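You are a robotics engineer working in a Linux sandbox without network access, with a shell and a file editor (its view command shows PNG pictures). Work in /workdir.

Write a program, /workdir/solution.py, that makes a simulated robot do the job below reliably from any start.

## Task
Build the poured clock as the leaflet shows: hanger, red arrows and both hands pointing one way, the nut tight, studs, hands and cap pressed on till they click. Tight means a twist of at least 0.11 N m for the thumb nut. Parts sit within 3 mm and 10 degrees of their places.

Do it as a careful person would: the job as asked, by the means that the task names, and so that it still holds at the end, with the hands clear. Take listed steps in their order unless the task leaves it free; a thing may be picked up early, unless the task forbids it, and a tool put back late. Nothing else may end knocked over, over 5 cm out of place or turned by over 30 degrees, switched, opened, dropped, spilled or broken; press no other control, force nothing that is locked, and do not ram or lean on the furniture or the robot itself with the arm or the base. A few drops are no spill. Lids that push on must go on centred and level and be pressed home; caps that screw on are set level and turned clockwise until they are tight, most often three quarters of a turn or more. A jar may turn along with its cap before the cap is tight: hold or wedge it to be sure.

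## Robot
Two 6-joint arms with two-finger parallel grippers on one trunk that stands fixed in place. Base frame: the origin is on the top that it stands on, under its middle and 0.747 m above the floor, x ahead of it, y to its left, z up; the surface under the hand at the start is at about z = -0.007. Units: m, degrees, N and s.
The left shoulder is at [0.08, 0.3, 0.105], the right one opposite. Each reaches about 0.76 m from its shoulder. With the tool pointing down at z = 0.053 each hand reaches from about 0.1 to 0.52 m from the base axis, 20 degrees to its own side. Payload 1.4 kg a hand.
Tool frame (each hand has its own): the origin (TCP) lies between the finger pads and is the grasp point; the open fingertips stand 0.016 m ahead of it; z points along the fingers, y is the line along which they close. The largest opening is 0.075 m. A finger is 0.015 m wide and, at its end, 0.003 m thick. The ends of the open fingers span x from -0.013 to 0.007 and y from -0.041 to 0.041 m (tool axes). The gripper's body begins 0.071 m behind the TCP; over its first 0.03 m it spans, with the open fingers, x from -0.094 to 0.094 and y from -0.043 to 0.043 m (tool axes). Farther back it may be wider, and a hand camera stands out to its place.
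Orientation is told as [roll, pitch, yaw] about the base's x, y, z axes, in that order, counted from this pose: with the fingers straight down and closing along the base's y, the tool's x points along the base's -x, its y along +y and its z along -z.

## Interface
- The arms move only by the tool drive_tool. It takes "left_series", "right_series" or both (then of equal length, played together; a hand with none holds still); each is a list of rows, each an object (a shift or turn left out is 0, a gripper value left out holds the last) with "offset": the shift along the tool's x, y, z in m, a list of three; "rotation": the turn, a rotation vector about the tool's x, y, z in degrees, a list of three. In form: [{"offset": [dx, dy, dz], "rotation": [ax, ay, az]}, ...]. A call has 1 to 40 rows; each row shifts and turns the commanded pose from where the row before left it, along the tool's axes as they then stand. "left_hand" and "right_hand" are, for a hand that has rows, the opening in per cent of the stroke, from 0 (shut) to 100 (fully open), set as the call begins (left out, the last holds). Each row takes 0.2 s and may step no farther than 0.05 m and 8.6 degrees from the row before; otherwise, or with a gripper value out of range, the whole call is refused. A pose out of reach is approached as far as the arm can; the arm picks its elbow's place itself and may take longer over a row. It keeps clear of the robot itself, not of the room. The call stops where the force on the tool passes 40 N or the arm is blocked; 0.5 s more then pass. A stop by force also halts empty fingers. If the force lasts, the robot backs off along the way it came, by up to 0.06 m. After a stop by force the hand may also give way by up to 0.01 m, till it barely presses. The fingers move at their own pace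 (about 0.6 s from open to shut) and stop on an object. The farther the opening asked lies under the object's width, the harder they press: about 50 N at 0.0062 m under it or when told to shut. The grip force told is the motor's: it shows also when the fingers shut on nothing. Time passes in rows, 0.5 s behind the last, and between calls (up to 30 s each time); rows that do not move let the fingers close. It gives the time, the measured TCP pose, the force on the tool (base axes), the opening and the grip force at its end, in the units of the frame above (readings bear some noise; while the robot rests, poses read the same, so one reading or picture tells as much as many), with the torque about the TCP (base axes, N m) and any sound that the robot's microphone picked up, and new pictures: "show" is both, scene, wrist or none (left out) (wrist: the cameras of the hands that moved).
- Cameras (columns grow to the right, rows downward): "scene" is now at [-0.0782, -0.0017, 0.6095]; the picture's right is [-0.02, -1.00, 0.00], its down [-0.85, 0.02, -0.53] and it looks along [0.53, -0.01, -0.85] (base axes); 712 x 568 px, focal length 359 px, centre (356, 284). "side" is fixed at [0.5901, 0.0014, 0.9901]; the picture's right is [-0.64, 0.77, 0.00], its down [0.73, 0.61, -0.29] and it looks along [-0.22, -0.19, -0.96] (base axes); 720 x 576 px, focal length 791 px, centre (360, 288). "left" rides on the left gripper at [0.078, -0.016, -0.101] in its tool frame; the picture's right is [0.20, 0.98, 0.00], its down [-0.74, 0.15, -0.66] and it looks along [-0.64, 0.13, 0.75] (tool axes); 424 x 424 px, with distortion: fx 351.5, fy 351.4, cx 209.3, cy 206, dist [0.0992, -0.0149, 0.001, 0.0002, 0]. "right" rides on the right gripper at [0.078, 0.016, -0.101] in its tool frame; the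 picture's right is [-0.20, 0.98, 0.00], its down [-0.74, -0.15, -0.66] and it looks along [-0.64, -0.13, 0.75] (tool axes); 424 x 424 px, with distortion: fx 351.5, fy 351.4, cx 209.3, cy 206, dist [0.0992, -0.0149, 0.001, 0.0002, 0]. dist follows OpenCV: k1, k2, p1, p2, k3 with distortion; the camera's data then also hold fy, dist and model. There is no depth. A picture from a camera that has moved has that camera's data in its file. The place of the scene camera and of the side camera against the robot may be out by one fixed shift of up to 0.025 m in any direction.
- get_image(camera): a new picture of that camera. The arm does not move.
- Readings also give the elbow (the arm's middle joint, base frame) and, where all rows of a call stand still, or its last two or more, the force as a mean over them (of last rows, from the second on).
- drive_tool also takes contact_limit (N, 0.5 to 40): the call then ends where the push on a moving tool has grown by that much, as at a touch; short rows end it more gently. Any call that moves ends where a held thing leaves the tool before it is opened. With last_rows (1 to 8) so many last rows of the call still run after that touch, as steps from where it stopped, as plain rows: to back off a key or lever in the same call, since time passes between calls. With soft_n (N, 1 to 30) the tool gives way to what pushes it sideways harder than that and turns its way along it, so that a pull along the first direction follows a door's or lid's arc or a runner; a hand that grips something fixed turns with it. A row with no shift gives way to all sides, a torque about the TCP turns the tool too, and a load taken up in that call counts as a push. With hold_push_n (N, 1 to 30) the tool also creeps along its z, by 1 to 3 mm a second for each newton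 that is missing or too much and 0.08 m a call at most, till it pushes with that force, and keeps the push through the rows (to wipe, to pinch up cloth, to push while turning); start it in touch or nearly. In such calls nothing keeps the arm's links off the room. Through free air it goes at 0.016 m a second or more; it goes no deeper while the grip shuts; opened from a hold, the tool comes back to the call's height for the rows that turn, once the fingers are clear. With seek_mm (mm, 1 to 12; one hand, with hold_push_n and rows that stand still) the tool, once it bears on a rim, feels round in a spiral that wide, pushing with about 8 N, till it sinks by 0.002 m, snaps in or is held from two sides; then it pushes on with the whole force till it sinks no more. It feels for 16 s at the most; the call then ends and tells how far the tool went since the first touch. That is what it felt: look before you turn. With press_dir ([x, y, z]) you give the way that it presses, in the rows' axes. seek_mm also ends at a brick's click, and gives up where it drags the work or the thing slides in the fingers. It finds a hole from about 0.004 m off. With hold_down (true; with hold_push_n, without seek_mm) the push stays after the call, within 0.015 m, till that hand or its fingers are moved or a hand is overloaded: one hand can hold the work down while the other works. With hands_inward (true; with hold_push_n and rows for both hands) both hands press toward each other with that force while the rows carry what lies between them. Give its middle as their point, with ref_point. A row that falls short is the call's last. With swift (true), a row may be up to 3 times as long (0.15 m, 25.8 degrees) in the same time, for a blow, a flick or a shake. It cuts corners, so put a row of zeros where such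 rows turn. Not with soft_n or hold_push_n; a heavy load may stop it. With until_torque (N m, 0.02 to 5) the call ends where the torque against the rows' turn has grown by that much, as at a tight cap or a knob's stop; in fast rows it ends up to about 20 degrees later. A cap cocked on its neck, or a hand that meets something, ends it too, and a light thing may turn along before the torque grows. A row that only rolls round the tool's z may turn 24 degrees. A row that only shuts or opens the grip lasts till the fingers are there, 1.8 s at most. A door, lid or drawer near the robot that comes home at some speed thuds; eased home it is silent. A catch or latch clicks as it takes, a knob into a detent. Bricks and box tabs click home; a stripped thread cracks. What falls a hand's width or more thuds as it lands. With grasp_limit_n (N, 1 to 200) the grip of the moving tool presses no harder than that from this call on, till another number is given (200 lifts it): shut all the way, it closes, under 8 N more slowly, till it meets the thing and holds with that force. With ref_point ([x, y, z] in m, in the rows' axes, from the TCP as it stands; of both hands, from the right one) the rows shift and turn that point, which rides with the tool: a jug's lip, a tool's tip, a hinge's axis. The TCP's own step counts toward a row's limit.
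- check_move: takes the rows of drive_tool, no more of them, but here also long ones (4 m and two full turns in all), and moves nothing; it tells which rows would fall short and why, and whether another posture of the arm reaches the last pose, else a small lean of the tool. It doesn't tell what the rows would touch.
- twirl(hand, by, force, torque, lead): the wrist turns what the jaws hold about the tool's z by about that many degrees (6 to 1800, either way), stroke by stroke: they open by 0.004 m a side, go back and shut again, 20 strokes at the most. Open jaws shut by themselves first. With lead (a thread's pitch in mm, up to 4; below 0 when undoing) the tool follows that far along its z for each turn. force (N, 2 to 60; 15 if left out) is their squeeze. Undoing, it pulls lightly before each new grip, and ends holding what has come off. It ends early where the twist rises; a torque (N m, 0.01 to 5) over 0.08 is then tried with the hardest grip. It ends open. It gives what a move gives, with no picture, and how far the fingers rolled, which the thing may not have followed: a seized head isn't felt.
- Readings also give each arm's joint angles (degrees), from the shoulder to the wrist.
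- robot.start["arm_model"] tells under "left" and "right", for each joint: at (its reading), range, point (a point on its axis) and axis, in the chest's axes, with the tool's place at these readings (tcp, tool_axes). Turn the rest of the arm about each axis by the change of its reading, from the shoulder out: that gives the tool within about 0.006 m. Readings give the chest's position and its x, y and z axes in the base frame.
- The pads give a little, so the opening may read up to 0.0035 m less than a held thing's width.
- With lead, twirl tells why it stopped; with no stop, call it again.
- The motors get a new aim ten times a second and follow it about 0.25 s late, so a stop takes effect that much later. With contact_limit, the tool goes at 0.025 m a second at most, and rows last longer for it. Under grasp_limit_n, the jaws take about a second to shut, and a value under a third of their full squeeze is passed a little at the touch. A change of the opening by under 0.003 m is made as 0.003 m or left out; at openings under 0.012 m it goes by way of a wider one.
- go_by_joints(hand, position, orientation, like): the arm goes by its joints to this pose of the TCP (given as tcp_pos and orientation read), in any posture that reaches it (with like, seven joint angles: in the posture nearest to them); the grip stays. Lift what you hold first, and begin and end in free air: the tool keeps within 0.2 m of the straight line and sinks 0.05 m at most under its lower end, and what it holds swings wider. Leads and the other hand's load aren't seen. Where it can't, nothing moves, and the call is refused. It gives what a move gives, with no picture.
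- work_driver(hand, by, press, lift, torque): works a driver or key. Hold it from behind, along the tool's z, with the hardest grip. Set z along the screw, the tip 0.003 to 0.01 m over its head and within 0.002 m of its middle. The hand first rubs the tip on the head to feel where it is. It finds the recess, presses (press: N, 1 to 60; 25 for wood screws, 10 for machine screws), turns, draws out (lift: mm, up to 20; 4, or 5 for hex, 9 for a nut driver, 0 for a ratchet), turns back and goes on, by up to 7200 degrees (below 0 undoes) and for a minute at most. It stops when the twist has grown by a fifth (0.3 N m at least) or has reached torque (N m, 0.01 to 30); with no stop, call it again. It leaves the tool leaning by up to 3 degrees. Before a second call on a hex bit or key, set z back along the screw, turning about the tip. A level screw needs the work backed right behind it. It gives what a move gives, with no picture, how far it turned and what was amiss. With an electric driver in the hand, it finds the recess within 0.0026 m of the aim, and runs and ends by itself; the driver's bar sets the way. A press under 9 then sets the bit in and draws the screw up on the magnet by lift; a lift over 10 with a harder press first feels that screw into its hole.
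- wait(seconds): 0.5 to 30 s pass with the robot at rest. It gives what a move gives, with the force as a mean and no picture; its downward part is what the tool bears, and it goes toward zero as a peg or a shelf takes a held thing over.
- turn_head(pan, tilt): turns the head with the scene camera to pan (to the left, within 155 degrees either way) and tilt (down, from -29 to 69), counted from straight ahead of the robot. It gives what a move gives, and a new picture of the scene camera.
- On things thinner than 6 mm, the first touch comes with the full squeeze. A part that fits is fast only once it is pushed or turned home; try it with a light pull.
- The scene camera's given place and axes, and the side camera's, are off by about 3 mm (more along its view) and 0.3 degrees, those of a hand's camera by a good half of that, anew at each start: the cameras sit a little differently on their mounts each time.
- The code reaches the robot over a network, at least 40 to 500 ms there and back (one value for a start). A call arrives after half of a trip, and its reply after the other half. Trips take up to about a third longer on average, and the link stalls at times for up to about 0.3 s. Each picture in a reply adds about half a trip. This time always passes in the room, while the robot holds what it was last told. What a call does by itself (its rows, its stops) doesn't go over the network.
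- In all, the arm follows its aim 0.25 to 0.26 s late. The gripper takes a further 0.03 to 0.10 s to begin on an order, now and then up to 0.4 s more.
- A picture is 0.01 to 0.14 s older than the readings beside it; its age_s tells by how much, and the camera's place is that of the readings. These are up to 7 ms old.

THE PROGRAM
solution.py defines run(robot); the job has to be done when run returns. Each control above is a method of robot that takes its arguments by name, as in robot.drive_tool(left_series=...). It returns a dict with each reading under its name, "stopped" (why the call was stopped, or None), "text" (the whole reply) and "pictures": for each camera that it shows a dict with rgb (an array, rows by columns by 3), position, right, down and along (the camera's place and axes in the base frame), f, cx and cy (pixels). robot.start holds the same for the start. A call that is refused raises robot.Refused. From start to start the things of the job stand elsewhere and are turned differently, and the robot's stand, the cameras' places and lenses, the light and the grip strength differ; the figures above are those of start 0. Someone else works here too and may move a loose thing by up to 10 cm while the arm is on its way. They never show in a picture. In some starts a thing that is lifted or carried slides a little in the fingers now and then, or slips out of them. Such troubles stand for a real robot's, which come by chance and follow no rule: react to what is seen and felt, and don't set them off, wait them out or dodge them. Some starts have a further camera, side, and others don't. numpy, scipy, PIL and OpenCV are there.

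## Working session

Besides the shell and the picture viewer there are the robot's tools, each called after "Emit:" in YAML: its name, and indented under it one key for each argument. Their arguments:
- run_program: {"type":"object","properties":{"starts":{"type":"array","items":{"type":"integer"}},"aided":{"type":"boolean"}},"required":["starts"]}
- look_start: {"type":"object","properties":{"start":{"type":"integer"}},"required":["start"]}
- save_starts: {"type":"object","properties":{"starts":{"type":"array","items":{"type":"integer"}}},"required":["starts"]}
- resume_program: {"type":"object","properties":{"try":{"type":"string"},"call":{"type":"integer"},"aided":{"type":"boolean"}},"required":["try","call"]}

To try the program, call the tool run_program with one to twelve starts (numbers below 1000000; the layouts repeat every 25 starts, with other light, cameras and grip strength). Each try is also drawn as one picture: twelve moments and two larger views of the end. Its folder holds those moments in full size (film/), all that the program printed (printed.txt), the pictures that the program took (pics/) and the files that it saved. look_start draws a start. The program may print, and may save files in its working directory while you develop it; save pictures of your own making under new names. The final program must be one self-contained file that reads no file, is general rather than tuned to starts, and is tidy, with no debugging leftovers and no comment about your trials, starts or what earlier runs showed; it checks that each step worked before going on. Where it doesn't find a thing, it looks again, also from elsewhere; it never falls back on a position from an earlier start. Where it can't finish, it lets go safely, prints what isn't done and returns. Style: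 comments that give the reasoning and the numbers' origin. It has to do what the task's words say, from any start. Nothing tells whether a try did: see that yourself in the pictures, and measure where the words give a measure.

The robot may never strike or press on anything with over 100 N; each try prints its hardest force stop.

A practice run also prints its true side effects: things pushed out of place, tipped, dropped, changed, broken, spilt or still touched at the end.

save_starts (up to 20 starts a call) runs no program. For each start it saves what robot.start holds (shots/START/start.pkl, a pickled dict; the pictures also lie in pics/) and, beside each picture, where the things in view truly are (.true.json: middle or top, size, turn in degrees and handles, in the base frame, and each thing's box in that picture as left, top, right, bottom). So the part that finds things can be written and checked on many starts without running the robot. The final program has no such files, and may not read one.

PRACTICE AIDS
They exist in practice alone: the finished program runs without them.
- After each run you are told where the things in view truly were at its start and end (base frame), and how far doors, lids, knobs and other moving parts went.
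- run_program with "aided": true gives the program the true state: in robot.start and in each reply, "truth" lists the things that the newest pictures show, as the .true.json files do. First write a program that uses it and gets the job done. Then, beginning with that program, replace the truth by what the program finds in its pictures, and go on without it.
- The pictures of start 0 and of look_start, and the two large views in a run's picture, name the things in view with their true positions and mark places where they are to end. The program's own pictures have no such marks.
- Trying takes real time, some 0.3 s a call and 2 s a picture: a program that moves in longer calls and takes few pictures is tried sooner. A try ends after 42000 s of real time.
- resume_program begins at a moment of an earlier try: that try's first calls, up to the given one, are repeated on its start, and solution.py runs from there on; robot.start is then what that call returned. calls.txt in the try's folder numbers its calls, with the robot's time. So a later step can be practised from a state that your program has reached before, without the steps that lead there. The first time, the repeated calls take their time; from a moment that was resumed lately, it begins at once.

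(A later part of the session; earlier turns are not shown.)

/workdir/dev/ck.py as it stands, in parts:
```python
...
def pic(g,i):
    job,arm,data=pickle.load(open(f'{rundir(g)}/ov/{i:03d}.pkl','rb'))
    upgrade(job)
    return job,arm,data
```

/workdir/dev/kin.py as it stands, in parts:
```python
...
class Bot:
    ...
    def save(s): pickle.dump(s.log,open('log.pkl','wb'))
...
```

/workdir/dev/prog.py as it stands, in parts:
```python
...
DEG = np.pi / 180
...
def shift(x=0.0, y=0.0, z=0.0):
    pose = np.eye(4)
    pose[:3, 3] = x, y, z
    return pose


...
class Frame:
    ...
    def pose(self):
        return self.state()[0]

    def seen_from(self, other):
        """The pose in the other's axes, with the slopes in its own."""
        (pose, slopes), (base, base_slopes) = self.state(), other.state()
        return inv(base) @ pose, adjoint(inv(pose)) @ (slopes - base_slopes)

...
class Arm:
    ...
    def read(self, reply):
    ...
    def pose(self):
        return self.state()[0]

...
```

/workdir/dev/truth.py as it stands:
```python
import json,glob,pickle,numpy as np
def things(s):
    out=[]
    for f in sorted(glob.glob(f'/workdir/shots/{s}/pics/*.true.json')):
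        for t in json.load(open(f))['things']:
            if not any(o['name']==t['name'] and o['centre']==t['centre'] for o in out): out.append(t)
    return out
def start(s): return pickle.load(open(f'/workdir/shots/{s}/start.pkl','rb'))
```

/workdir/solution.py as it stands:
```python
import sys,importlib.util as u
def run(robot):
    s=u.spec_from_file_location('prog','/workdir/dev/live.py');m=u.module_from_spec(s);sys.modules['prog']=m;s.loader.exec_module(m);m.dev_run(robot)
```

```bash
cd /workdir; cat src/a_base.py
```

```text
"""Builds the poured clock of the leaflet.

The arms are soft and their readings are some degrees out, while the parts fit within
tenths of a millimetre. So one Kalman filter keeps the errors of both arms and of the
cameras together with the poses of all things, and every picture updates it by fitting the
things' edges. Each part is brought over its seat by that filter, finds the last half
millimetre by touch, and is looked at again before the next one is taken.

Lengths are millimetres and angles radians, except at the robot's interface.
"""
import contextlib
import copy
import itertools
import re

import cv2
import numpy as np
from numpy.linalg import inv, norm
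from scipy.spatial import ConvexHull, QhullError
from scipy.spatial.transform import Rotation

DEG = np.pi / 180
X, Y, Z = range(3)


class Trouble(Exception):
    """A step did not work out; it may be tried again."""


class Stopped(Trouble):
    """The robot ended a move early."""


class NoWay(Trouble):
    """Something stands between an arm and its goal."""


# A degenerate fit or pose counts as a step gone wrong, too.
FAULTS = (Trouble, ValueError, IndexError, ArithmeticError, QhullError, cv2.error)


# ------------------------------------------------------------------ poses

def shift(x=0.0, y=0.0, z=0.0):
    pose = np.eye(4)
    pose[:3, 3] = x, y, z
    return pose


def turn(axis, angle):
    """The pose turned about one axis; an array of angles gives an array of poses."""
    pose = np.tile(np.eye(4), np.shape(angle) + (1, 1))
    a, b = (axis + 1) % 3, (axis + 2) % 3
    pose[..., a, a] = pose[..., b, b] = np.cos(angle)
    pose[..., b, a] = np.sin(angle)
    pose[..., a, b] = -np.sin(angle)
    return pose


def twist(six):
    """Shift and rotation vector as a pose."""
    six = np.asarray(six, float)
    pose = np.tile(np.eye(4), six.shape[:-1] + (1, 1))
    pose[..., :3, :3] = Rotation.from_rotvec(six[..., 3:]).as_matrix()
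    pose[..., :3, 3] = six[..., :3]
    return pose


def untwist(pose):
    return np.r_[pose[:3, 3], Rotation.from_matrix(pose[:3, :3]).as_rotvec()]


def apply(pose, points):
    return points @ np.swapaxes(pose[..., :3, :3], -1, -2) + pose[..., None, :3, 3]


def adjoint(pose):
    """Carries a small twist from the pose's own axes to the axes it is given in."""
    out = np.zeros((6, 6))
    out[:3, :3] = out[3:, 3:] = pose[:3, :3]
    out[:3, 3:] = np.cross(pose[:3, 3], pose[:3, :3].T).T
    return out


def yaw_of(pose):
    return np.arctan2(pose[1, 0] - pose[0, 1], pose[0, 0] + pose[1, 1])


def tilt_of(pose):
    return np.arccos(np.clip(pose[2, 2], -1, 1))


def upright(pose):
    """The pose with its tilt taken out."""
    return shift(*pose[:3, 3]) @ turn(Z, yaw_of(pose))


# ------------------------------------------------------------------ arm kinematics

# Offset and axis of each joint, and the joints' ranges, as in robot.start["arm_model"].
# The fingers stand 44 mm off the last joint's axis.
LINKS = [((60, 0, 105), Z), ((20, 0, 0), Y), ((0, 0, 264), Y),
         ((-60, 0, 245), Y), ((0, 0, 74), X), ((0, 0, 0), Z)]
TCP = np.array([44, 0, 166.2])
ARM_Y = 300
RANGES = DEG * np.array([[-148, -88, 2, -88, -88, -118], [148, 118, 175, 88, 88, 118]])
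STRAIGHT = np.arctan2(60, 245)          # the elbow's reading with the arm stretched out
STROKE = 75
DOWN = turn(Y, np.pi)                   # the tool's axes with the fingers straight down


def link_poses(side, joints):
    """Poses of the six links and of the tool; side is 1 for the left arm, -1 for the right."""
    pose, poses = shift(y=side * ARM_Y), []
    for k, (offset, axis) in enumerate(LINKS):
        pose = pose @ shift(*offset) @ turn(axis, joints[..., k])
        poses.append(pose)
    return poses + [pose @ shift(*TCP)]


def joints_for(side, tool):
    """Closed-form joint angles with the elbow up; NaN where a pose is out of reach."""
    wrist = tool[..., :3, 3] - tool[..., :3, :3] @ TCP - LINKS[0][0] - [0, side * ARM_Y, 0]
    swivel = np.arctan2(wrist[..., 1], wrist[..., 0])
    hand = turn(Z, -swivel) @ tool
    pitch = np.arctan2(hand[..., 0, 2], hand[..., 2, 2]) % (2 * np.pi)
    out = norm(wrist[..., :2], axis=-1) - 20 - 74 * np.sin(pitch)
    up = wrist[..., 2] - 74 * np.cos(pitch)
    upper, fore = 264, np.hypot(245, 60)
    cosine = (out ** 2 + up ** 2 - upper ** 2 - fore ** 2) / (2 * upper * fore)
    bend = np.arccos(np.where(abs(cosine) < 1.004, np.clip(cosine, -1, 1), np.nan))
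    shoulder = np.arctan2(out, up) - np.arctan2(fore * np.sin(bend), upper + fore * cosine)
    elbow = bend + STRAIGHT
    return np.stack([swivel, shoulder, elbow, pitch - shoulder - elbow,
                     np.arcsin(np.clip(-hand[..., 1, 2], -1, 1)),
                     np.arctan2(hand[..., 1, 0], hand[..., 1, 1])], -1)


def joint_room(joints):
    """How far the joint nearest to its end stop is from it; negative if out of reach."""
    room = np.minimum(joints - RANGES[0], RANGES[1] - joints).min(-1)
    return np.nan_to_num(room, nan=-1.0)
```

```bash
cd /workdir/dev; ./E <<'X'
import os,numpy as np
from truth import things
L={}
for s in sorted(map(int,os.listdir('/workdir/shots'))):
    if s==0: continue
    T=things(s)
    k=[(min(np.hypot(t['centre'][0]*1e3-60,t['centre'][1]*1e3-y) for y in(300,-300)),t) for t in T if 'stud' in t['name'] or 'cap' in t['name']]
    k.sort(key=lambda a:-a[0])
    L.setdefault(s%25,[]).append((s,len(k),[int(a[0]) for a in k if a[0]>640]))
for l,v in sorted(L.items()):
    if any(a[2] for a in v): print(l,'  '.join(f"{s}({n}):{d}" for s,n,d in v))
X
```

```text
4 4(5):[679]  29(5):[679]  54(0):[]  79(0):[]
9 9(5):[772, 738, 729]  34(5):[772, 738, 729]  59(5):[772, 738, 729]  84(0):[]  109(5):[772, 738, 729]  1009(5):[772, 738, 729]
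13 13(5):[]  38(5):[686, 663]  63(0):[]  88(0):[]  113(0):[]  138(0):[]
15 15(4):[706, 680]  40(5):[706, 680]  65(0):[]  90(0):[]
17 17(3):[780]  42(5):[680, 647]  67(5):[856, 780]  92(0):[]  117(5):[680, 647]  142(0):[]  1017(5):[856, 780]
20 20(5):[699]  45(5):[]  70(0):[]  95(0):[]  120(0):[]  145(0):[]
22 22(5):[641]  47(5):[641]  72(0):[]  97(0):[]
```

```bash
cd /workdir/dev; python - <<'X'
from PIL import Image
ims=[]
for s in (9,17,20,42):
    ims.append(Image.open(f'/workdir/shots/{s}/pics/000_scene.png').convert('RGB'))
W,H=ims[0].size
o=Image.new('RGB',(2*W,2*H))
for i,m in enumerate(ims): o.paste(m,((i%2)*W,(i//2)*H))
o.save('/workdir/v/a.png')
X
```

```text
(no output)
```

View /workdir/v/a.png

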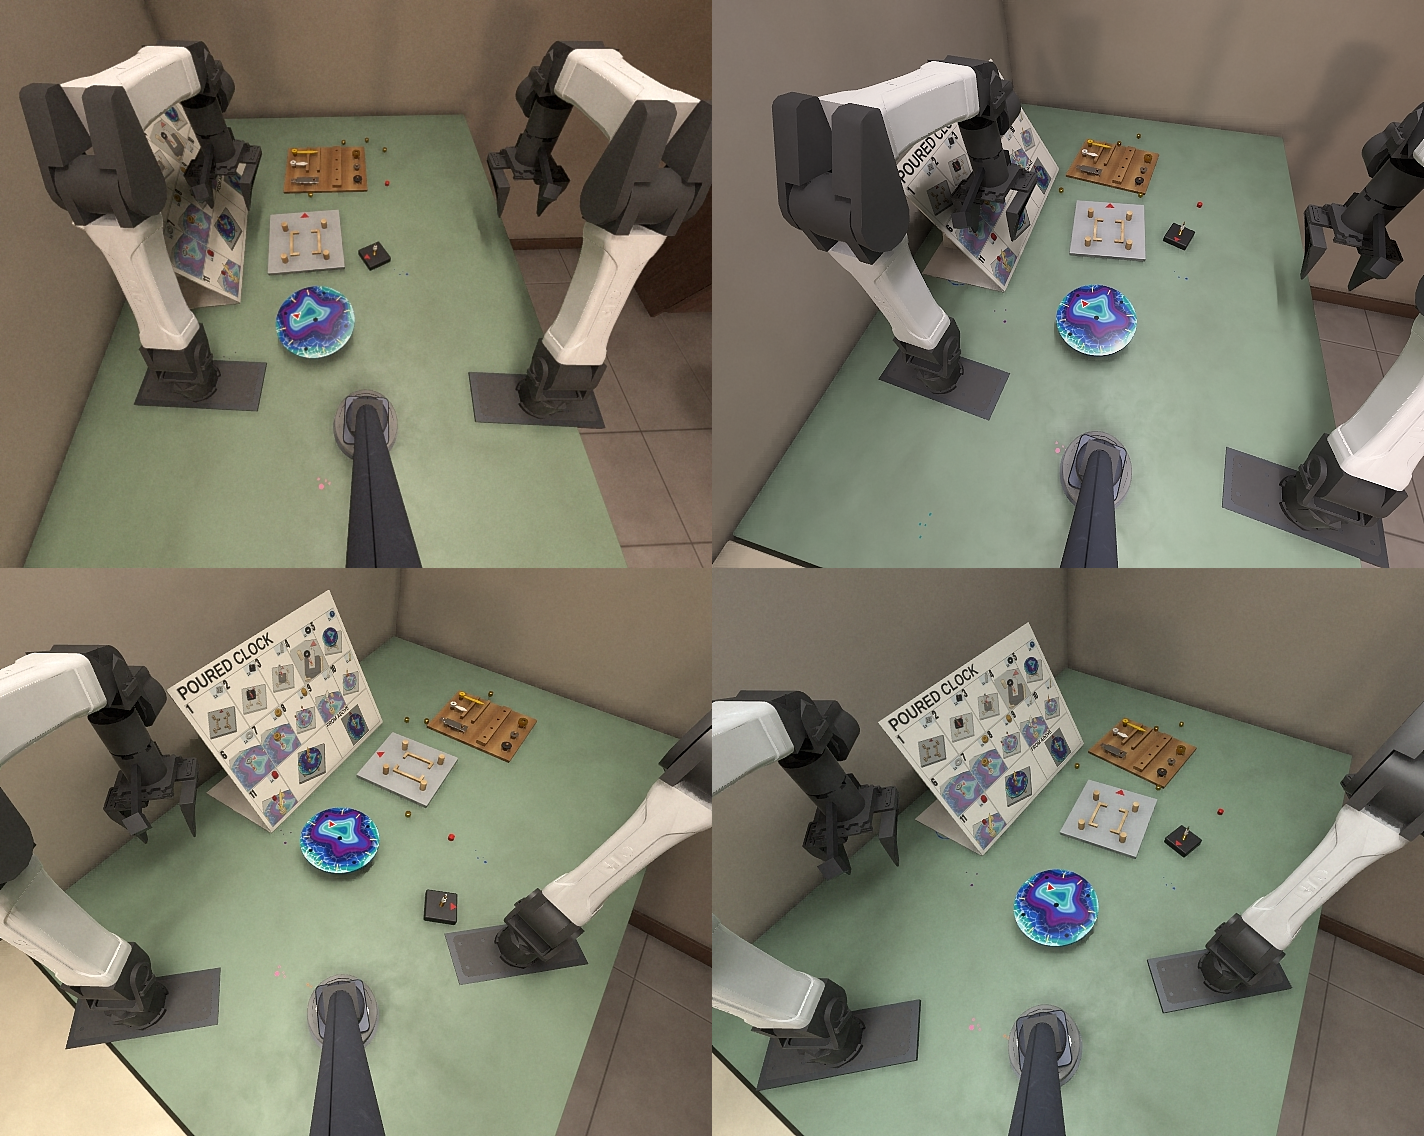

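```bash
cd /workdir/dev; cat ck.py hooks.py; ls ../runs/094_start170/ck; sed -n 49,56p ../runs/094_start170/log.txt | cut -c1-200; cat ../src/c_belief.py
```

```text
import sys,pickle,glob
sys.path.insert(0,'/workdir/dev')
from prog import *
import prog
class NoRobot:
    Refused=KeyError
    def check_move(s,**a): return {'text':'every'}
DEV.robot=NoRobot();DEV.out=sys.stdout
def rundir(g): return sorted(glob.glob('/workdir/runs/'+g))[-1]
def load(g,n):
    job=pickle.load(open(f'{rundir(g)}/ck/{n}.pkl','rb'))[0]
    upgrade(job)
    return job
def moves(g):
    out=[];f=open(rundir(g)+'/moves.pkl','rb')
    while True:
        try: out.append(pickle.load(f))
        except EOFError: return {m['n']:m for m in out}
def pic(g,i):
    job,arm,data=pickle.load(open(f'{rundir(g)}/ov/{i:03d}.pkl','rb'))
    upgrade(job)
    return job,arm,data
# ---- dev hooks
import pickle,os,time,json,traceback,sys
np.set_printoptions(suppress=True,linewidth=200,precision=2)
cv2.setNumThreads(1)
class DEV: out=None;save=False;npic=0;last=None;ov=None;truth={};robot=None;line='';patience=3;F=12;until=None;t0=time.time()
def log(*a):
    flush_picture()
    if DEV.out: print(*a,file=DEV.out,flush=True)
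def flush_picture():
    if DEV.line and DEV.out: print(f'   p{DEV.npic}:'+DEV.line,file=DEV.out,flush=True)
    if DEV.line and DEV.save and DEV.ov is not None: cv2.imwrite(f'ov/{DEV.npic:03d}.jpg',DEV.ov,[cv2.IMWRITE_JPEG_QUALITY,88])
    DEV.line=''
def log_picture(world,picture):
    if picture is DEV.last: return
    flush_picture();DEV.last=picture;DEV.npic+=1;DEV.line=' '
    DEV.ov=cv2.resize(picture.rgb[...,::-1],None,fx=2,fy=2,interpolation=cv2.INTER_CUBIC)
    if DEV.save:
        os.makedirs('ov',exist_ok=True);arm=[a for a in world.arms if a.camera is picture.camera]
        pickle.dump((world,arm[0] if arm else None,DEV.robot.data[id(picture.rgb)]),open(f'ov/{DEV.npic:03d}.pkl','wb'))
def log_fit(picture,outline,share,colour,merit,mean,cov):
    t=outline.thing;d=t.belief.mean-mean;s=np.sqrt(np.diag(cov))+1e-9;m=np.sqrt(abs((d/s)@np.linalg.solve(cov/np.outer(s,s)+1e-9*np.eye(len(d)),d/s)))
    DEV.line+=f" {t.name[:4]}{'' if merit else '!'}({len(outline.edges)} {share:.2f} {colour:.1f} m{m:.1f})"
    if DEV.ov is not None and picture is DEV.last:
        for u in outline.trace(t.within(picture.camera))[0]:
            if abs(u).max()<2000: cv2.circle(DEV.ov,tuple(np.round(((u+.5)*2-.5)*16).astype(int)),13,(0,255,0) if merit else (255,0,255),-1,cv2.LINE_AA,4)
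def extras(r): return {k:v for k,v in r.items() if not k.startswith(('left_','right_','chest','head','left j','right j')) and k not in('stopped','text','time','truth','pictures')}
def log_move(arm,n,options,r):
    if DEV.save:
        with open('moves.pkl','ab') as f: pickle.dump(dict(n=DEV.robot.n,rows=n,side=arm.side,aim=arm.aim,slack=arm.slack,cmd=joints_for(arm.side,arm.command),q=arm.joints,F=r[arm.name+'_ft_force'],T=r[arm.name+'_wrist_torque'],trim=arm.trim,t=r['time'],stopped=r['stopped']),f)
    o={k:v for k,v in options.items() if k!='show'}
    log(f"  c{DEV.robot.n} {arm.name[0]} {n}r at",arm.pose[:3,3].round(1),'lag',(arm.command[:3,3]-arm.reading[:3,3]).round(1),'F',np.array(r[arm.name+'_ft_force']).round(0),f'op {arm.opening:.1f}',o or '',r['stopped'] or '',extras(r) or '')
class Proxy:
    def __init__(s,r): s.r=r;s.start=r.start;s.Refused=r.Refused;s.n=0;s.data={};s.note(r.start)
    def __reduce__(s): return (the_robot,())
    def note(s,r):
        for p in (r.get('pictures') or {}).values(): s.data[id(p['rgb'])]=p
        while len(s.data)>12: s.data.pop(next(iter(s.data)))
        if r.get('truth'): DEV.truth=r['truth']
    def __getattr__(s,k):
        f=getattr(s.r,k)
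        def g(**a):
            s.n+=1;r=f(**a);s.note(r);return r
        return g
def the_robot(): return DEV.robot
def log_truth(*things):
    for t in things:
        c=[o for o in DEV.truth if o['name'].endswith(t.name)]
        if c:
            p=apply(t.pose,(t.shape.corners.min(0)+t.shape.corners.max(0))[None]/2)[0];o=min(c,key=lambda o:norm(np.array(o['centre'])*1e3-p))
            log('   TRUE',t.name,np.array(o['centre'])*1e3,'z',np.array(o['foot_top_z'])*1e3,'yaw',o['yaw'],'tilt',o.get('tilt'),'| est',p.round(1),f'yaw {yaw_of(t.pose)/DEG:.1f} tilt {tilt_of(t.pose)/DEG:.1f}')
def checkpoint(job,tag):
    log(f'== {tag} call {DEV.robot.n} real {time.time()-DEV.t0:.0f}s cpu {time.process_time():.0f}s')
    os.makedirs('ck',exist_ok=True);pickle.dump((job,DEV.npic),open(f'ck/{DEV.robot.n}.pkl','wb'))
def upgrade(job):
    for t in job.things: t.shape=SHAPES[t.name]
    job.__dict__.setdefault('pulled',False);job.__dict__.setdefault('sought',None)
    for o in [job]+job.arms: o.robot=DEV.robot
    if not hasattr(job,'walls'): job.walls=Relief(-np.inf);job.walls.heights[:,job.beyond_walls]=2000
    return job
Relief.__getstate__=lambda s:np.packbits(s.heights>1000)
Relief.__setstate__=lambda s,b:setattr(s,'heights',np.float32(np.where(np.unpackbits(b).reshape(3,*Relief.SIZE),2000,-np.inf)))
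def dev_run(robot):
    DEV.robot=Proxy(robot);DEV.out=open('log.txt','w');DEV.save=True;job=None
    if robot.start.get('time',1)>0.5:
        import types;sys.modules['ck']=types.SimpleNamespace(NoRobot=type('N',(),{}))
        tr,n=open('/workdir/dev/resume.txt').read().split();DEV.robot.n=int(n);job,DEV.npic=pickle.load(open(f'/workdir/runs/{tr}/ck/{n}.pkl','rb'))
        upgrade(job)
    try: main(DEV.robot,job)
    except Exception: log(traceback.format_exc());print("CRASH",traceback.format_exc()[-100:])
    log('end',DEV.robot.n,'calls',DEV.npic,'pictures',f'real {time.time()-DEV.t0:.0f}s cpu {time.process_time():.0f}s')
def main(robot,job):
    (job or Job(robot)).build()
Job.__getstate__=lambda s:{**s.__dict__,'last':None}
Thing.__getstate__=lambda s:{**s.__dict__,'shape':None}
108.pkl
122.pkl
142.pkl
151.pkl
170.pkl
185.pkl
204.pkl
224.pkl
246.pkl
258.pkl
273.pkl
282.pkl
299.pkl
432.pkl
447.pkl
458.pkl
475.pkl
486.pkl
502.pkl
518.pkl
544.pkl
556.pkl
566.pkl
70.pkl
93.pkl
  c60 r 14r at [ 538.7 -404.5   59.7] lag [-0.8 -0.4  0.8] F [-2.  0.  0.] op 74.9 {'right_hand': 100.0}  
   p25:  boar(254 0.93 0.9 m0.6) thum(71 0.96 1.0 m0.5) rubb(69 0.93 0.5 m0.9) hang(64 0.72 0.6 m2.5) hang(64 0.81 0.6 m0.6) stee(58 0.79 0.1 m0.3) stee(58 0.79 0.1 m0.3)
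  c62 r 10r at [ 684.  -463.2  102.9] lag [ 0.3 -0.1 -2.3] F [-0. -1. -0.] op 74.9 {'right_hand': 100.0}  
   p26:  boar(219 0.89 0.9 m0.4) minu(141 0.99 1.0 m2.7) stud(30 1.00 0.9 m0.5)=2.77 stud!(33 0.55 0.8 m1.0) stud!(32 0.50 0.8 m1.1) stud!(31 0.48 0.8 m1.3) stud(31 0.81 0.9 m1.9)=2.38 stud(30 0.90 0.
  c64 r 23r at [ 662.9 -480.2   50.2] lag [3.7 0.6 0.5] F [-2.  0. -0.] op 74.9 {'right_hand': 100.0}  
   p27:  boar(207 0.72 0.6 m1.4) boar(205 0.84 0.8 m0.9)* minu(121 0.97 0.9 m1.8) stud(37 1.00 0.8 m0.5)=2.57 stud!(30 0.63 0.9 m1.2) stud!(34 0.53 0.9 m1.9) stud(31 0.77 0.9 m2.0)=1.85 stud!(34 0.56 
   TRUE stud [ 731. -499.    4.] z [-3. 11.] yaw -61.0 tilt 0 | est [ 734.8 -497.2    2.3] yaw 0.0 tilt 0.0
  c66 r 17r at [ 298.1 -255.2   54.5] lag [-0.7 -0.2 -2.1] F [ 0.  0. -0.] op 74.9 {'right_hand': 100.0}  
# ------------------------------------------------------------------ what is known, and how well

def doubt(xy=0.0, z=0.0, tilt=0.0, yaw=0.0, lying=np.eye(4)):
    """Standard deviations of a pose, in the axes of a thing that lies so. Angles in degrees."""
    return abs([[xy, xy, z], [tilt * DEG, tilt * DEG, yaw * DEG]] @ lying[:3, :3]).ravel()


class Belief:
    """One Kalman filter over all unknowns, so that what a picture tells of one thing also
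    corrects the arm that took it and everything that arm has seen before."""

    def __init__(self):
        self.mean = np.zeros(0)
        self.cov = np.zeros((0, 0))

    def add(self, sigmas):
        index = len(self.mean) + np.arange(len(sigmas))
        self.mean = np.pad(self.mean, (0, len(index)))
        self.cov = np.pad(self.cov, (0, len(index)))
        self.fade(index, 0, sigmas)
        return index

    def fade(self, index, kept, sigmas):
        """These unknowns keep that share of their value and get fresh noise."""
        scale = np.ones(len(self.mean))
        scale[index] = kept
        self.mean = self.mean * scale
        self.cov = self.cov * np.outer(scale, scale)
        self.cov[index, index] += np.square(sigmas)

    def gain(self, rows):
        """Kalman gain for measurement rows that are scaled to unit noise."""
        spread = self.cov @ rows.T
        return spread @ inv(rows @ spread + np.eye(len(rows)))

    def update(self, rows, misses):
        gain = self.gain(rows)
        self.mean = self.mean + gain @ misses
        cov = self.cov - gain @ (rows @ self.cov)
        self.cov = (cov + cov.T) / 2


class Frame:
    """A pose that is known, with some doubt, relative to a parent frame."""

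    def __init__(self, belief, parent, local, sigmas):
        self.belief, self.parent, self.local = belief, parent, local
        self.index = belief.add(sigmas)

    def state(self):
        """The pose in base axes and its twist for a change of each unknown."""
        if self.parent:
            base, slopes = self.parent.state()
        else:
            base, slopes = np.eye(4), np.zeros((6, len(self.belief.mean)))
        error = self.belief.mean[self.index]
        slopes[:, self.index] = adjoint(base @ self.local @ shift(*error[:3]))
        return base @ self.local @ twist(error), slopes

    @property
    def pose(self):
        return self.state()[0]

    def seen_from(self, other):
        """The pose in the other's axes, with the slopes in its own."""
        (pose, slopes), (base, base_slopes) = self.state(), other.state()
        return inv(base) @ pose, adjoint(inv(pose)) @ (slopes - base_slopes)

    def within(self, other):
        return inv(other.pose) @ self.pose

    def put(self, parent, local, sigmas):
        """Forgets where it was."""
        self.parent, self.local = parent, local
        self.belief.fade(self.index, 0, sigmas)

    def loosen(self, sigmas, axes=None):
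        """Adds doubt along its own axes, or along those of another pose."""
        modes = adjoint(np.eye(4) if axes is None else inv(self.pose) @ axes) * sigmas
        self.belief.cov = self.belief.cov.copy()
        self.belief.cov[np.ix_(self.index, self.index)] += modes @ modes.T

    def hand_over(self, parent, step=np.eye(4)):
        """From now on it moves with another parent; what is known of it is kept. A step in
        its own axes corrects a pose that was taken for a look-alike."""
        local, slopes = self.seen_from(parent)
        self.parent, self.local = parent, local @ step
        change = np.eye(len(self.belief.mean))
        change[self.index] = adjoint(inv(step)) @ slopes
        self.belief.cov = change @ self.belief.cov @ change.T
        self.belief.mean = self.belief.mean.copy()
        self.belief.mean[self.index] = 0


class Thing(Frame):
    def __init__(self, belief, name, shape):
        super().__init__(belief, None, np.eye(4), doubt())
        self.name, self.shape = name, shape

    @property
    def middle(self):
        return apply(self.pose, self.shape.middle[None])[0]

    @property
    def root(self):
        """The lowest thing of the pile that this one is part of."""
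        return self.parent.root if isinstance(self.parent, Thing) else self

    def rests_on(self, other):
        parent = self.parent
        return parent is other or isinstance(parent, Thing) and parent.rests_on(other)
```

```bash
cd /workdir/dev; for f in m9 m10 m11 m12; do echo "## $f"; cat $f.py; done; cat build.py
```

```text
## m9
def main(robot,j):
    K=j.kit;H,M,D=K['holder'],K['movement'],K['dial']
    for F,an in((12,-60),(20,60),(7,-60)):
        DEV.F=F;log('F',F)
        try: j.spin_dial(an*DEG)
        except Trouble as e: log(e)
    st,c,a,g=j.plan(M,j.seats(M));j.take(M,a,g);s,L=j.choose_place(a,st)
    for k in range(7):
        j.travel(a,raised(H.pose@L,22)@inv(M.within(a)));j.look(a);log('trial');j.lower(a,s,lambda:H.pose@L);j.rise(a,8,5)
## m10
def main(robot,job):
    def press(arm):
        point,start,force=arm.held.pose[:3,3],arm.joints,0
        log_truth(arm.held,job.kit['dial'],job.kit['movement'],job.kit['holder'])
        inward=(job.kit['dial'].pose[:3,3]-point)*[1,1,0]/60
        arm.push(point,np.outer([.5,1,1,1],3.5*inward-[0,0,2]),start=start)
        for harder in (4,8,12,16,19,22,24,26,28,30,32):
            arm.push(point,np.outer(np.linspace(force,harder,3),[0,0,-1])+3.5*inward,start=start);force=harder
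            log_picture(job,job.picture(arm));log('force',force);log_truth(arm.held,job.kit['dial'])
            d=[o for o in DEV.truth if 'dial' in o['name']][0]
            if arm.clicked or (d.get('tilt') or 0)>2 or np.ptp(d['foot_top_z'])>0.010: break
        arm.push(point,np.outer(np.linspace(force,0,5),[0,0,-1]),start=start)
        if not arm.clicked: raise SystemError
    Job.press=staticmethod(press)
    DEV.until='hour hand';DEV.patience=0
    globals()['checkpoint']=lambda j,t:log('==',t,DEV.robot.n)
    job.build()
## m11
def main(robot,job):
    old=Arm.drive
    def drive(s,postures,opening=None,**o):
        try: old(s,postures,opening,**o)
        finally:
            if opening is not None or 'until_torque' in o:
                robot.get_image(camera=s.name)
                log('Y','stroke' if opening is None else 'shut' if opening==0 else 'open',' '.join(f"{k[:3]}{t['yaw']:.0f}"+(str([round(1e3*c) for c in t['centre'][:2]]) if k in('dial','movement') else '')+('^%d'%t['tilt'] if t.get('tilt') else '') for k in('movement','hanger','rubber washer','dial','steel washer') for t in DEV.truth if t['name'].endswith(k)))
    Arm.drive=drive
    DEV.until='stud';DEV.patience=1
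    job.build()
## m12
def main(robot,job):
    job=Job(robot);rng=np.random.default_rng(1);res=[]
    for a in job.arms: job.park(a)
    for op in (23,67):
        for a in job.arms: a.set_opening(op)
        for zone,N in (('own',550),('pole',500),('other',200),('any',250)):
            k=0
            while k<N:
                arm=job.arms[rng.integers(2)];an=rng.uniform(-1.7,1.7);u=np.array([np.cos(an),np.sin(an)]);z=rng.uniform(0,30) if rng.random()<.6 else rng.uniform(0,200)
                p={'own':arm.axis+u*rng.uniform(55,190),'pole':u*rng.uniform(50,150),'other':arm.axis*[1,-1]+u*rng.uniform(50,160),'any':arm.axis+u*rng.uniform(150,420)}[zone]
                T=shift(*p,z)@leaning(rng.uniform(0,7),rng.uniform(-45,90 if zone=='any' else 55)*DEG)@turn(X,rng.normal(0,15)*DEG)
                if zone=='any' and rng.random()<.5: T=T@turn(Z,rng.uniform(-2,2))
                q=joints_for(arm.side,T)
                if joint_room(q)<DEG: continue
                k+=1;P=link_poses(arm.side,np.linspace(arm.aim,q,6)[1:])[6];rows=[];c=arm.command
                for p in P:
                    s=untwist(inv(c)@p);c=p;rows.append({'offset':(s[:3]/1e3).tolist(),'rotation':(s[3:]/DEG).tolist()})
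                try: res.append((zone,op,arm.side,T,q,robot.check_move(**{arm.name+'_series':rows})['text']))
                except robot.Refused as e: log(e)
    pickle.dump(res,open('res.pkl','wb'));log(robot.check_move(**{arm.name+'_series':rows}).keys())
"""python dev/build.py [final] [main file]  ->  solution.py ; always writes dev/prog.py (importable dev build)"""
import glob,sys,re
src='\n\n'.join(open(f).read() for f in sorted(glob.glob('/workdir/src/*.py')))
open('/workdir/dev/prog.py','w').write(src+'\n\n'+open('/workdir/dev/hooks.py').read())
if 'final' in sys.argv:
    open('/workdir/solution.py','w').write(''.join(l for l in src.splitlines(True) if not l.rstrip().endswith('#dev')))
elif len(sys.argv)>1:
    extra=open('/workdir/dev/'+sys.argv[1]).read() if sys.argv[1].endswith('.py') else ''
    open('/workdir/dev/live.py','w').write(open('/workdir/dev/prog.py').read()+'\n'+extra)
    open('/workdir/solution.py','w').write("import sys,importlib.util as u\ndef run(robot):\n    s=u.spec_from_file_location('prog','/workdir/dev/live.py');m=u.module_from_spec(s);sys.modules['prog']=m;s.loader.exec_module(m);m.dev_run(robot)\n")
```

```bash
cd /workdir/dev; python build.py; ./E <<'X'
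from ck import *
for i in (180,181,182,183,186,192,193,197):
    j,a,d=pic('094_start170',i)
    s=max(j.studs,key=lambda s:s.pose[0,3])
    mid=shift(z=9)
    loc,sl=s.seen_from(a)
    R=loc[:3,:3]
    C=R@sl[:3]@j.belief.cov@sl[:3].T@R.T
    w,v=np.linalg.eigh(C)
    print(i,'stud',(s.pose@mid)[:3,3],'in tool',(loc@mid)[:3,3],'sd',np.sqrt(w),v[:,-1],'table',(j.table.pose@[730,-497,0,1])[2].round(1),'q',a.joints/DEG)
print(a.pose, a.camera.pose[:3,3])
j,a,d=pic('094_start170',186);print(a.pose,a.camera.pose[:3,3])
X
cat ../src/f_world.py
```

```text
180 stud [ 735.17 -496.12    8.07] in tool [ 26.36 -17.75  39.19] sd [0.97 2.98 4.16] [-0.7  -0.71  0.07] table -0.9 q [-18.71  70.17  26.98  30.75   1.43  40.16]
181 stud [ 735.46 -496.21    8.  ] in tool [13.24 -8.25 18.57] sd [1.09 4.14 4.36] [ 0.77  0.63 -0.04] table -0.9 q [-18.55  75.58  21.93  30.49   0.73  40.15]
182 stud [ 735.06 -496.01    7.99] in tool [11.6  -0.97 13.05] sd [0.87 1.94 3.02] [-0.72  0.65 -0.24] table -1.1 q [-18.59  74.21  26.51  26.79   0.78  40.17]
183 stud [ 735.09 -496.01    7.97] in tool [ 8.16 -1.12 13.34] sd [0.72 2.48 3.32] [-0.71 -0.7   0.07] table -1.1 q [-18.39  74.26  25.99  27.71   1.31  40.18]
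186 stud [ 735.16 -496.      7.91] in tool [ 7.5  -5.08 15.01] sd [0.9  3.19 3.46] [ 0.73  0.68 -0.05] table -1.1 q [-18.18  74.31  25.81  27.83   1.08  40.  ]
192 stud [ 735.08 -484.25    5.04] in tool [17.45 -5.18 20.56] sd [0.61 1.78 2.32] [-0.71 -0.65  0.28] table -1.3 q [-13.69  70.71  31.02  27.81  18.75  48.72]
193 stud [ 734.89 -484.28    4.53] in tool [16.83 -2.39 14.88] sd [0.68 1.36 1.73] [-0.54 -0.13  0.83] table -1.4 q [-13.66  70.92  32.18  25.83  18.83  48.77]
197 stud [ 735.39 -484.43    4.3 ] in tool [ 8.81 -2.55 14.77] sd [0.63 1.25 1.47] [-0.73 -0.53  0.43] table -1.4 q [-13.23  71.13  32.85  25.17  18.97  48.8 ]
[[  -0.      0.76    0.66  727.66]
 [   0.77    0.42   -0.48 -482.96]
 [  -0.64    0.5    -0.58   19.8 ]
 [   0.      0.      0.      1.  ]] [ 672.67 -366.62   35.31]
[[  -0.19    0.62    0.76  728.32]
 [   0.78    0.57   -0.27 -495.01]
 [  -0.59    0.54   -0.59   24.02]
 [   0.      0.      0.      1.  ]] [ 645.48 -397.4    45.23]
# ------------------------------------------------------------------ the table and what is on it

class World:
    """Keeps track of the things by the cameras."""

    def __init__(self, robot):
        self.robot = robot
        self.belief = belief = Belief()
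        self.random = np.random.default_rng(0)
        self.arms = [Arm(robot, belief, name) for name in ("left", "right")]
        self.table = Frame(belief, None, shift(z=-5), doubt(z=4))
        # The head camera is out by one shift of up to 25 mm, and sits loosely on its mount.
        self.head = Frame(belief, Frame(belief, None, np.eye(4), doubt(10, 10)), np.eye(4),
                          doubt(2, 4, 0.25, 0.25))
        self.things = []
        self.reference = {}             # the table's colour in each camera's pictures
        self.sought = None              # a thing that may have been pushed or dropped
        self.sides = None               # the equations of the green top's edges

    def new(self, name):
        self.things.append(Thing(self.belief, name, SHAPES[name]))
        return self.things[-1]

    def placed(self):
        return {thing: thing.pose for thing in self.things
                if thing.rests_on(self.table) or isinstance(thing.parent, Arm)}

    def on_top(self, points):
        """Which points are over the green top, give or take the head camera's shift. What lies
        on the next top is someone else's, so no arm is sent there."""
        return (np.asarray(points)[..., :2] @ self.sides[:, :2].T + self.sides[:, 2]).max(-1) < 30

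    def picture(self, arm=None, data=None):
        """A picture of an arm's camera or of the head's, with the robot masked out."""
        name = arm.name if arm else "scene"
        data = data or self.robot.get_image(camera=name)["pictures"][name]
        seen = self.reference.setdefault(name, [])
        if (colour := table_colour(data["rgb"])) is not None:
            seen.append(colour)
        reference = np.median(seen, 0) if seen else np.array([-0.08, -0.18, 4.8])
        if arm:
            picture = Picture(data, arm.camera, reference)
            picture.clear[345:] = 0             # the gripper's body fills these rows
            hulls = apply(inv(arm.camera.within(arm)), finger_hulls(arm.opening, 1))
        else:
            head = copy.copy(self.head)         # shares the unknowns, keeps this picture's pose
            head.local = shift(*np.multiply(data["position"], 1000))
            head.local[:3, :3] = Rotation.from_matrix(np.transpose(
                [data["right"], data["down"], data["along"]])).as_matrix()
            picture = Picture(data, head, reference)
            hulls = [apply(inv(head.pose), hull) for each in self.arms
                     for hull in self.arm_hulls(each)]
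        for hull in hulls:
            picture.fill(picture.clear, hull, 0)
        return picture

    @staticmethod
    def arm_hulls(arm):
        links = arm.base @ link_poses(arm.side, arm.true_joints)
        half = max(43, arm.opening / 2 + 28)
        boxes = [(0, (-35, 50), (-40, 40), (-90, 30)), (1, (-30, 30), (-35, 35), (0, 295)),
                 (2, (-85, -30), (-30, 30), (-10, 260)), (3, (-100, 35), (-38, 38), (-30, 105)),
                 (6, (-75, -13), (-31, 31), (-195, -85)), (6, (-90, 7), (-half, half), (-88, -50))]
        return [apply(links[k], np.array(list(itertools.product(*spans)))) for k, *spans in boxes]

    def fit(self, picture, thing, span=99):
        """Fits one thing near where it is believed to be. Gives how well it fits, or 0 if it
        is not seen there; the belief changes only with a good fit."""
        belief = self.belief
        mean, cov, blockers = belief.mean, belief.cov, self.placed()
        outline = Outline(picture, thing, blockers)
        if (count := len(outline.edges)) < 16:
            return 0
        riders = (Outline(picture, other, blockers) for other in blockers if other.rests_on(thing))
        change = rough_fit(outline, riders, self.random, span)
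        if np.any(change):
            belief.mean = mean + change
            outline = Outline(picture, thing, self.placed())
        merit = 0
        if len(outline.edges) >= 16:
            share = fine_fit(outline, mean) * min(1, 1.15 * len(outline.edges) / count)
            colour = outline.colour_share()
            # Clutter puts an edge under a third of the points by chance, and under more of few.
            needed = 0.65 + 1.3 / np.sqrt(len(outline.edges))
            held = isinstance(thing.parent, Arm)        # then it is there, whatever is behind it
            mirrors = thing.name in ("hanger", "steel washer")     # these take on any colour
            merit = share + 0.3 * min(max(colour, 0.5) if held or mirrors else colour, 0.6)
            merit *= merit > needed - 0.05 * held
            log_fit(picture, outline, share, colour, merit, mean, cov)  #dev
        if not merit:
            belief.mean, belief.cov = mean, cov
        return merit

    def give_leeway(self, thing):
        """Allows for a thing having been nudged, or having slid in the fingers, unnoticed."""
        yaw = 0 if thing.name in ROUND else 6
        if isinstance(thing.parent, Arm):       # it pivots between the pads, and slides up or down
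            pads = thing.parent.pose @ shift(z=12)
            thing.loosen([0.5, 0.2, 0.5, 2 * DEG, 6 * DEG, 2 * DEG], pads)
            thing.loosen(doubt(0, 2 * (thing.name != "dial"), 0, yaw * thing.name.endswith("hand")),
                         upright(thing.pose))
        elif thing is self.sought:              # it may lie tipped over an edge
            thing.loosen(doubt(5, 3, 6, 2 * yaw), upright(thing.pose))
        elif thing.parent is self.table or thing.name in KNOBS and thing.parent.name == "board":
            thing.loosen(doubt(3, 1.5 * (thing.name in KNOBS), 0, yaw / 2, thing.local))
        elif thing.name == "dial":              # it takes the movement along, hidden under it
            thing.parent.loosen(doubt(0.4))
            thing.loosen(doubt(0.1, 0, 0, yaw))
        else:                                   # the holder's brackets keep the movement's turn
            thing.loosen(doubt(0.4, 0, 0, yaw * (thing.name != "movement")))

    def track(self, picture, thing, edges, biggest):
        """Fits a thing where it is believed to be. Unless that fits well, it is also tried
        within its leeway, and left there if that fits clearly better. Gives the merit."""
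        belief = self.belief
        before = belief.mean, belief.cov
        merit = self.fit(picture, thing)
        edge_on = thing.name == "dial" and thing.parent is picture.camera.parent
        if merit < 1 and edges > 30 and not edge_on:
            first, (belief.mean, belief.cov) = (belief.mean, belief.cov), before
            self.give_leeway(thing)
            if biggest and edges > 100 and isinstance(arm := picture.camera.parent, Arm):
                belief.fade(arm.play, 1, 2.5 * PLAY)    # it may be the arm, in a posture new to it
            least = 0 if isinstance(thing.parent, Arm) else 0.8 + 1.3 / np.sqrt(edges)
            if (second := self.fit(picture, thing)) > max(merit + 0.1, least):
                DEV.line += "*"  #dev
                return second
            belief.mean, belief.cov = first
        return merit

    def observe(self, picture, names=SHAPES.keys() - {"leaflet"}):
        """Fits the things in the picture, the biggest first. Gives those it saw."""
        log_picture(self, picture)  #dev
        blockers, merits = self.placed(), {}
        sizes = {thing: len(Outline(picture, thing, blockers).edges)
                 for thing in blockers if thing.name in names}
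        for thing in sorted(sizes, key=sizes.get, reverse=True):
            # A thing has not moved if something much bigger on it was just seen in its place.
            pinned = any(merit >= 1 and other.rests_on(thing) and sizes[other] > 1.5 * sizes[thing]
                         for other, merit in merits.items())
            if sizes[thing] >= 16:
                merits[thing] = (self.fit(picture, thing) if pinned
                                 else self.track(picture, thing, sizes[thing], not merits))
        return {thing for thing in merits if merits[thing]}

    def spots_of(self, thing):
        """The colour spots of a thing and, with less weight, of what lies on it."""
        return np.concatenate([
            np.c_[apply(part.within(thing), part.shape.spots[:, :3]),
                  part.shape.spots[:, 3:] * [1, 1 if part is thing else 0.25]]
            for part in self.things if part is thing or part.rests_on(thing)])

    def guesses(self, picture, thing, z):
        """Upright poses at the height z whose colours suit the picture, the best first."""
        spots = self.spots_of(thing)
        size = norm(thing.shape.corners[:, :2], axis=1).max()
        view = inv(picture.camera.pose)
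        scale = picture.focal[0] / (picture.camera.pose[2, 3] - z) / 1.3      # pixels a mm
        stride = int(np.clip(size * scale / 5, 2, 16))
        blur = 1 if stride < 3 else 2 if stride < 8 else 4
        places = picture.on_level(grid(*(np.arange(4, n - 4, stride) for n in picture.size)), z)
        if not self.on_top(places).any():
            return []
        places = twist(np.pad(places[self.on_top(places)], [(0, 0), (0, 3)]))
        turns = turn(Z, np.arange(0, 360, 5) * DEG)
        merit = np.concatenate([picture.colour_match(view @ some @ turns[::9, None], spots, blur)
                                for some in np.array_split(places, 60)], 1).max(0)
        poses = places[np.argsort(-merit)[:60]] @ turns[:, None]
        for step in (0.12, 0.05, 0.02, 0):          # each turn finds its own best place
            merit = picture.colour_match(view @ poses, spots, blur if step > 0.03 else 1)
            best = poses[np.arange(len(turns)), merit.argmax(1)]
            nudges = grid(range(-2, 3), range(-2, 3)) * step * min(size, 100)
            poses = twist(np.pad(nudges, [(0, 0), (0, 4)])) @ best[:, None]
        merit = merit.max(1)
        peaks = np.flatnonzero(merit >= np.max([np.roll(merit, k) for k in range(-4, 5)], 0))
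        return [best[k] for k in peaks[np.argsort(-merit[peaks])][:4] if merit[k] > 0.25]

    def try_poses(self, picture, thing, choices, favours=0.0):
        """Keeps the (parent, local pose, doubt) that fits the picture best, if any does.
        Gives the merit of each, 0 where it does not fit."""
        before = thing.parent, thing.local, self.belief.mean, self.belief.cov
        merits, result = np.zeros(len(choices)), before
        for k, (choice, favour) in enumerate(zip(choices, merits + favours)):
            self.belief.mean, self.belief.cov = before[2:]
            thing.put(*choice)
            if merit := self.fit(picture, thing, 5):
                merit += favour + (picture.cover(thing) / 100 if thing.name in KNOBS else 1.6 *
                                   picture.colour_match(thing.within(picture.camera),
                                                        self.spots_of(thing), 0))
                DEV.line += f"={merit:.2f}"  #dev
            if merit > merits.max():
                result = *choice[:2], self.belief.mean, self.belief.cov
            merits[k] = merit
        thing.parent, thing.local, self.belief.mean, self.belief.cov = result
        return merits

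    def find(self, picture, thing):
        """Looks all over the picture for a thing that stands on the table or on the puck.
        Gives the merit."""
        log_picture(self, picture)  #dev
        floor = self.table.pose
        z = floor[2, 3] + (35.2 if thing.name == "dial" else 0)
        sigmas = doubt(40, 2, 1, 15) if thing.name == "leaflet" else doubt(40, 0.1, 0.1, 15)
        choices = [(self.table, inv(floor) @ pose, sigmas)
                   for pose in self.guesses(picture, thing, z)]
        return self.try_poses(picture, thing, choices).max(initial=0)

    def read_arrow(self, picture, thing):
        """Outlines repeat as a thing turns; a close picture of its red arrow settles its turn."""
        if thing.name not in ("dial", "movement"):
            return True
        arrow = thing.shape.spots[thing.shape.spots[:, 3] == RED]
        angles = np.arange(0, 360, 3 if thing.name == "dial" else 90) * DEG
        merit = picture.colour_match(thing.within(picture.camera) @ turn(Z, angles), arrow, 1)
        if merit.max() < 0.4 * arrow[:, 4].sum():
            return False
        if merit[0] < 0.8 * merit.max():
            thing.hand_over(thing.parent, turn(Z, angles[merit.argmax()]))
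            thing.loosen(doubt(0.5, 0, 0, 3))
            return bool(self.fit(picture, thing))
        return True
```

```bash
cd /workdir/runs; python - <<'X'
import glob,re
for f in sorted(glob.glob('*/log.txt')):
    L=open(f).read().splitlines()
    for i,l in enumerate(L):
        if l.startswith('plan scoop') and 'inf' not in l:
            out='?';miss='';at=''
            for m in L[i+1:i+80]:
                if m.startswith('   miss'): miss=m[8:]
                if 'grasp_limit' in m and not at: at=re.search(r'at (\[.*?\])',m)[1]+' '+re.search(r'op [\d.]+',m)[0]
                if m.startswith('TROUBLE'): out=m;break
                if 'in hand' in m: out=m;break
            print(f[:-8],' '.join(str(round(float(x),1)) for x in l.split()[2:]),miss,at,out[:70])
X
```

```text
086_start122 -12.0 42.0 1.4 7.8 [ 0.87 -1.48  0.75] [ 631.6 -583.2   14.6] op 13.6    in hand [-1.23  1.16 -0.57  0.1   0.07  0.41]
089_start129 15.0 48.0 -0.8 6.4 [ 0.    0.46 -0.28] [ 732.  -334.2   14.7] op 11.1    in hand [ 3.18  0.11  1.65 14.   -5.36  0.02]
089_start138 0.0 48.0 -4.5 -1.1 [-0.07  1.72  0.33] [ 721.9 -303.2   15.8] op 10.9    in hand [-0.19 -0.06  0.05  1.3   0.93  0.23]
089_start138 18.0 48.0 -0.1 7.3 [-0.67  0.28 -0.13] [ 740.7 -323.2   17.2] op 11.1    in hand [ 0.47  2.21  2.73 19.46 -4.31  1.04]
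089_start146 21.0 51.0 0.6 8.8 [-0.71 -0.57 -0.33] [ 757.3 -262.5   15.6] op 12.9    in hand [ 0.43 -0.89  1.82 -0.08 -0.3  -0.04]
089_start146 24.0 45.0 1.1 11.2 [-0.66 -0.25  0.25] [ 736.6 -420.9   15.7] op 12.9    in hand [ 0.66 -0.63  2.32  1.13 -0.72  0.17]
091_start140 33.0 45.0 2.9 16.3 [-1.53  0.9   0.48] [ 749.5 -438.5   14.9] op 13.5    in hand [-0.44  1.74  2.54  0.15  0.23  0.09]
091_start140 0.0 45.0 -1.5 3.6 [-0.92  0.48 -0.73] [ 656.2 -558.4   12.6] op 14.1    in hand [-0.5  -0.29  1.36  0.17  0.65 -0.25]
091_start140 21.0 48.0 0.5 8.0 [-1.16  1.43 -0.08] [ 737.9 -354.9   13.7] op 11.1    in hand [  0.23   2.76   2.48  16.26 -11.3    0.36]
091_start154 18.0 48.0 -0.1 6.9 [1.25 1.08 0.21] [ 731.1 -337.8   13.7] op 11.2    in hand [ 3.03  0.69  2.11 15.35 -7.73  0.19]
094_start163 0.0 48.0 -4.5 -1.1 [-0.33 -0.75 -1.08] [ 729.2 -306.3   18.6] op 10.6    in hand [-0.59 -0.23 -1.16  0.33  0.58 -0.03]
094_start163 21.0 48.0 0.5 7.7 [ 0.35 -0.7  -0.01] [ 746.  -328.    18.5] op 11.4    in hand [  3.12   0.97   2.59  17.93 -10.05   0.42]
094_start170 33.0 45.0 2.9 16.9 [ 0.06  2.2  -0.12] [ 725.8 -497.9   16.7] op 0.0 TROUBLE the fingers did not close on the stud
094_start170 30.0 48.0 5.3 17.2 [1.27 0.35 0.5 ] [ 723.3 -484.3   12.9] op 0.0 TROUBLE the fingers did not close on the stud
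```

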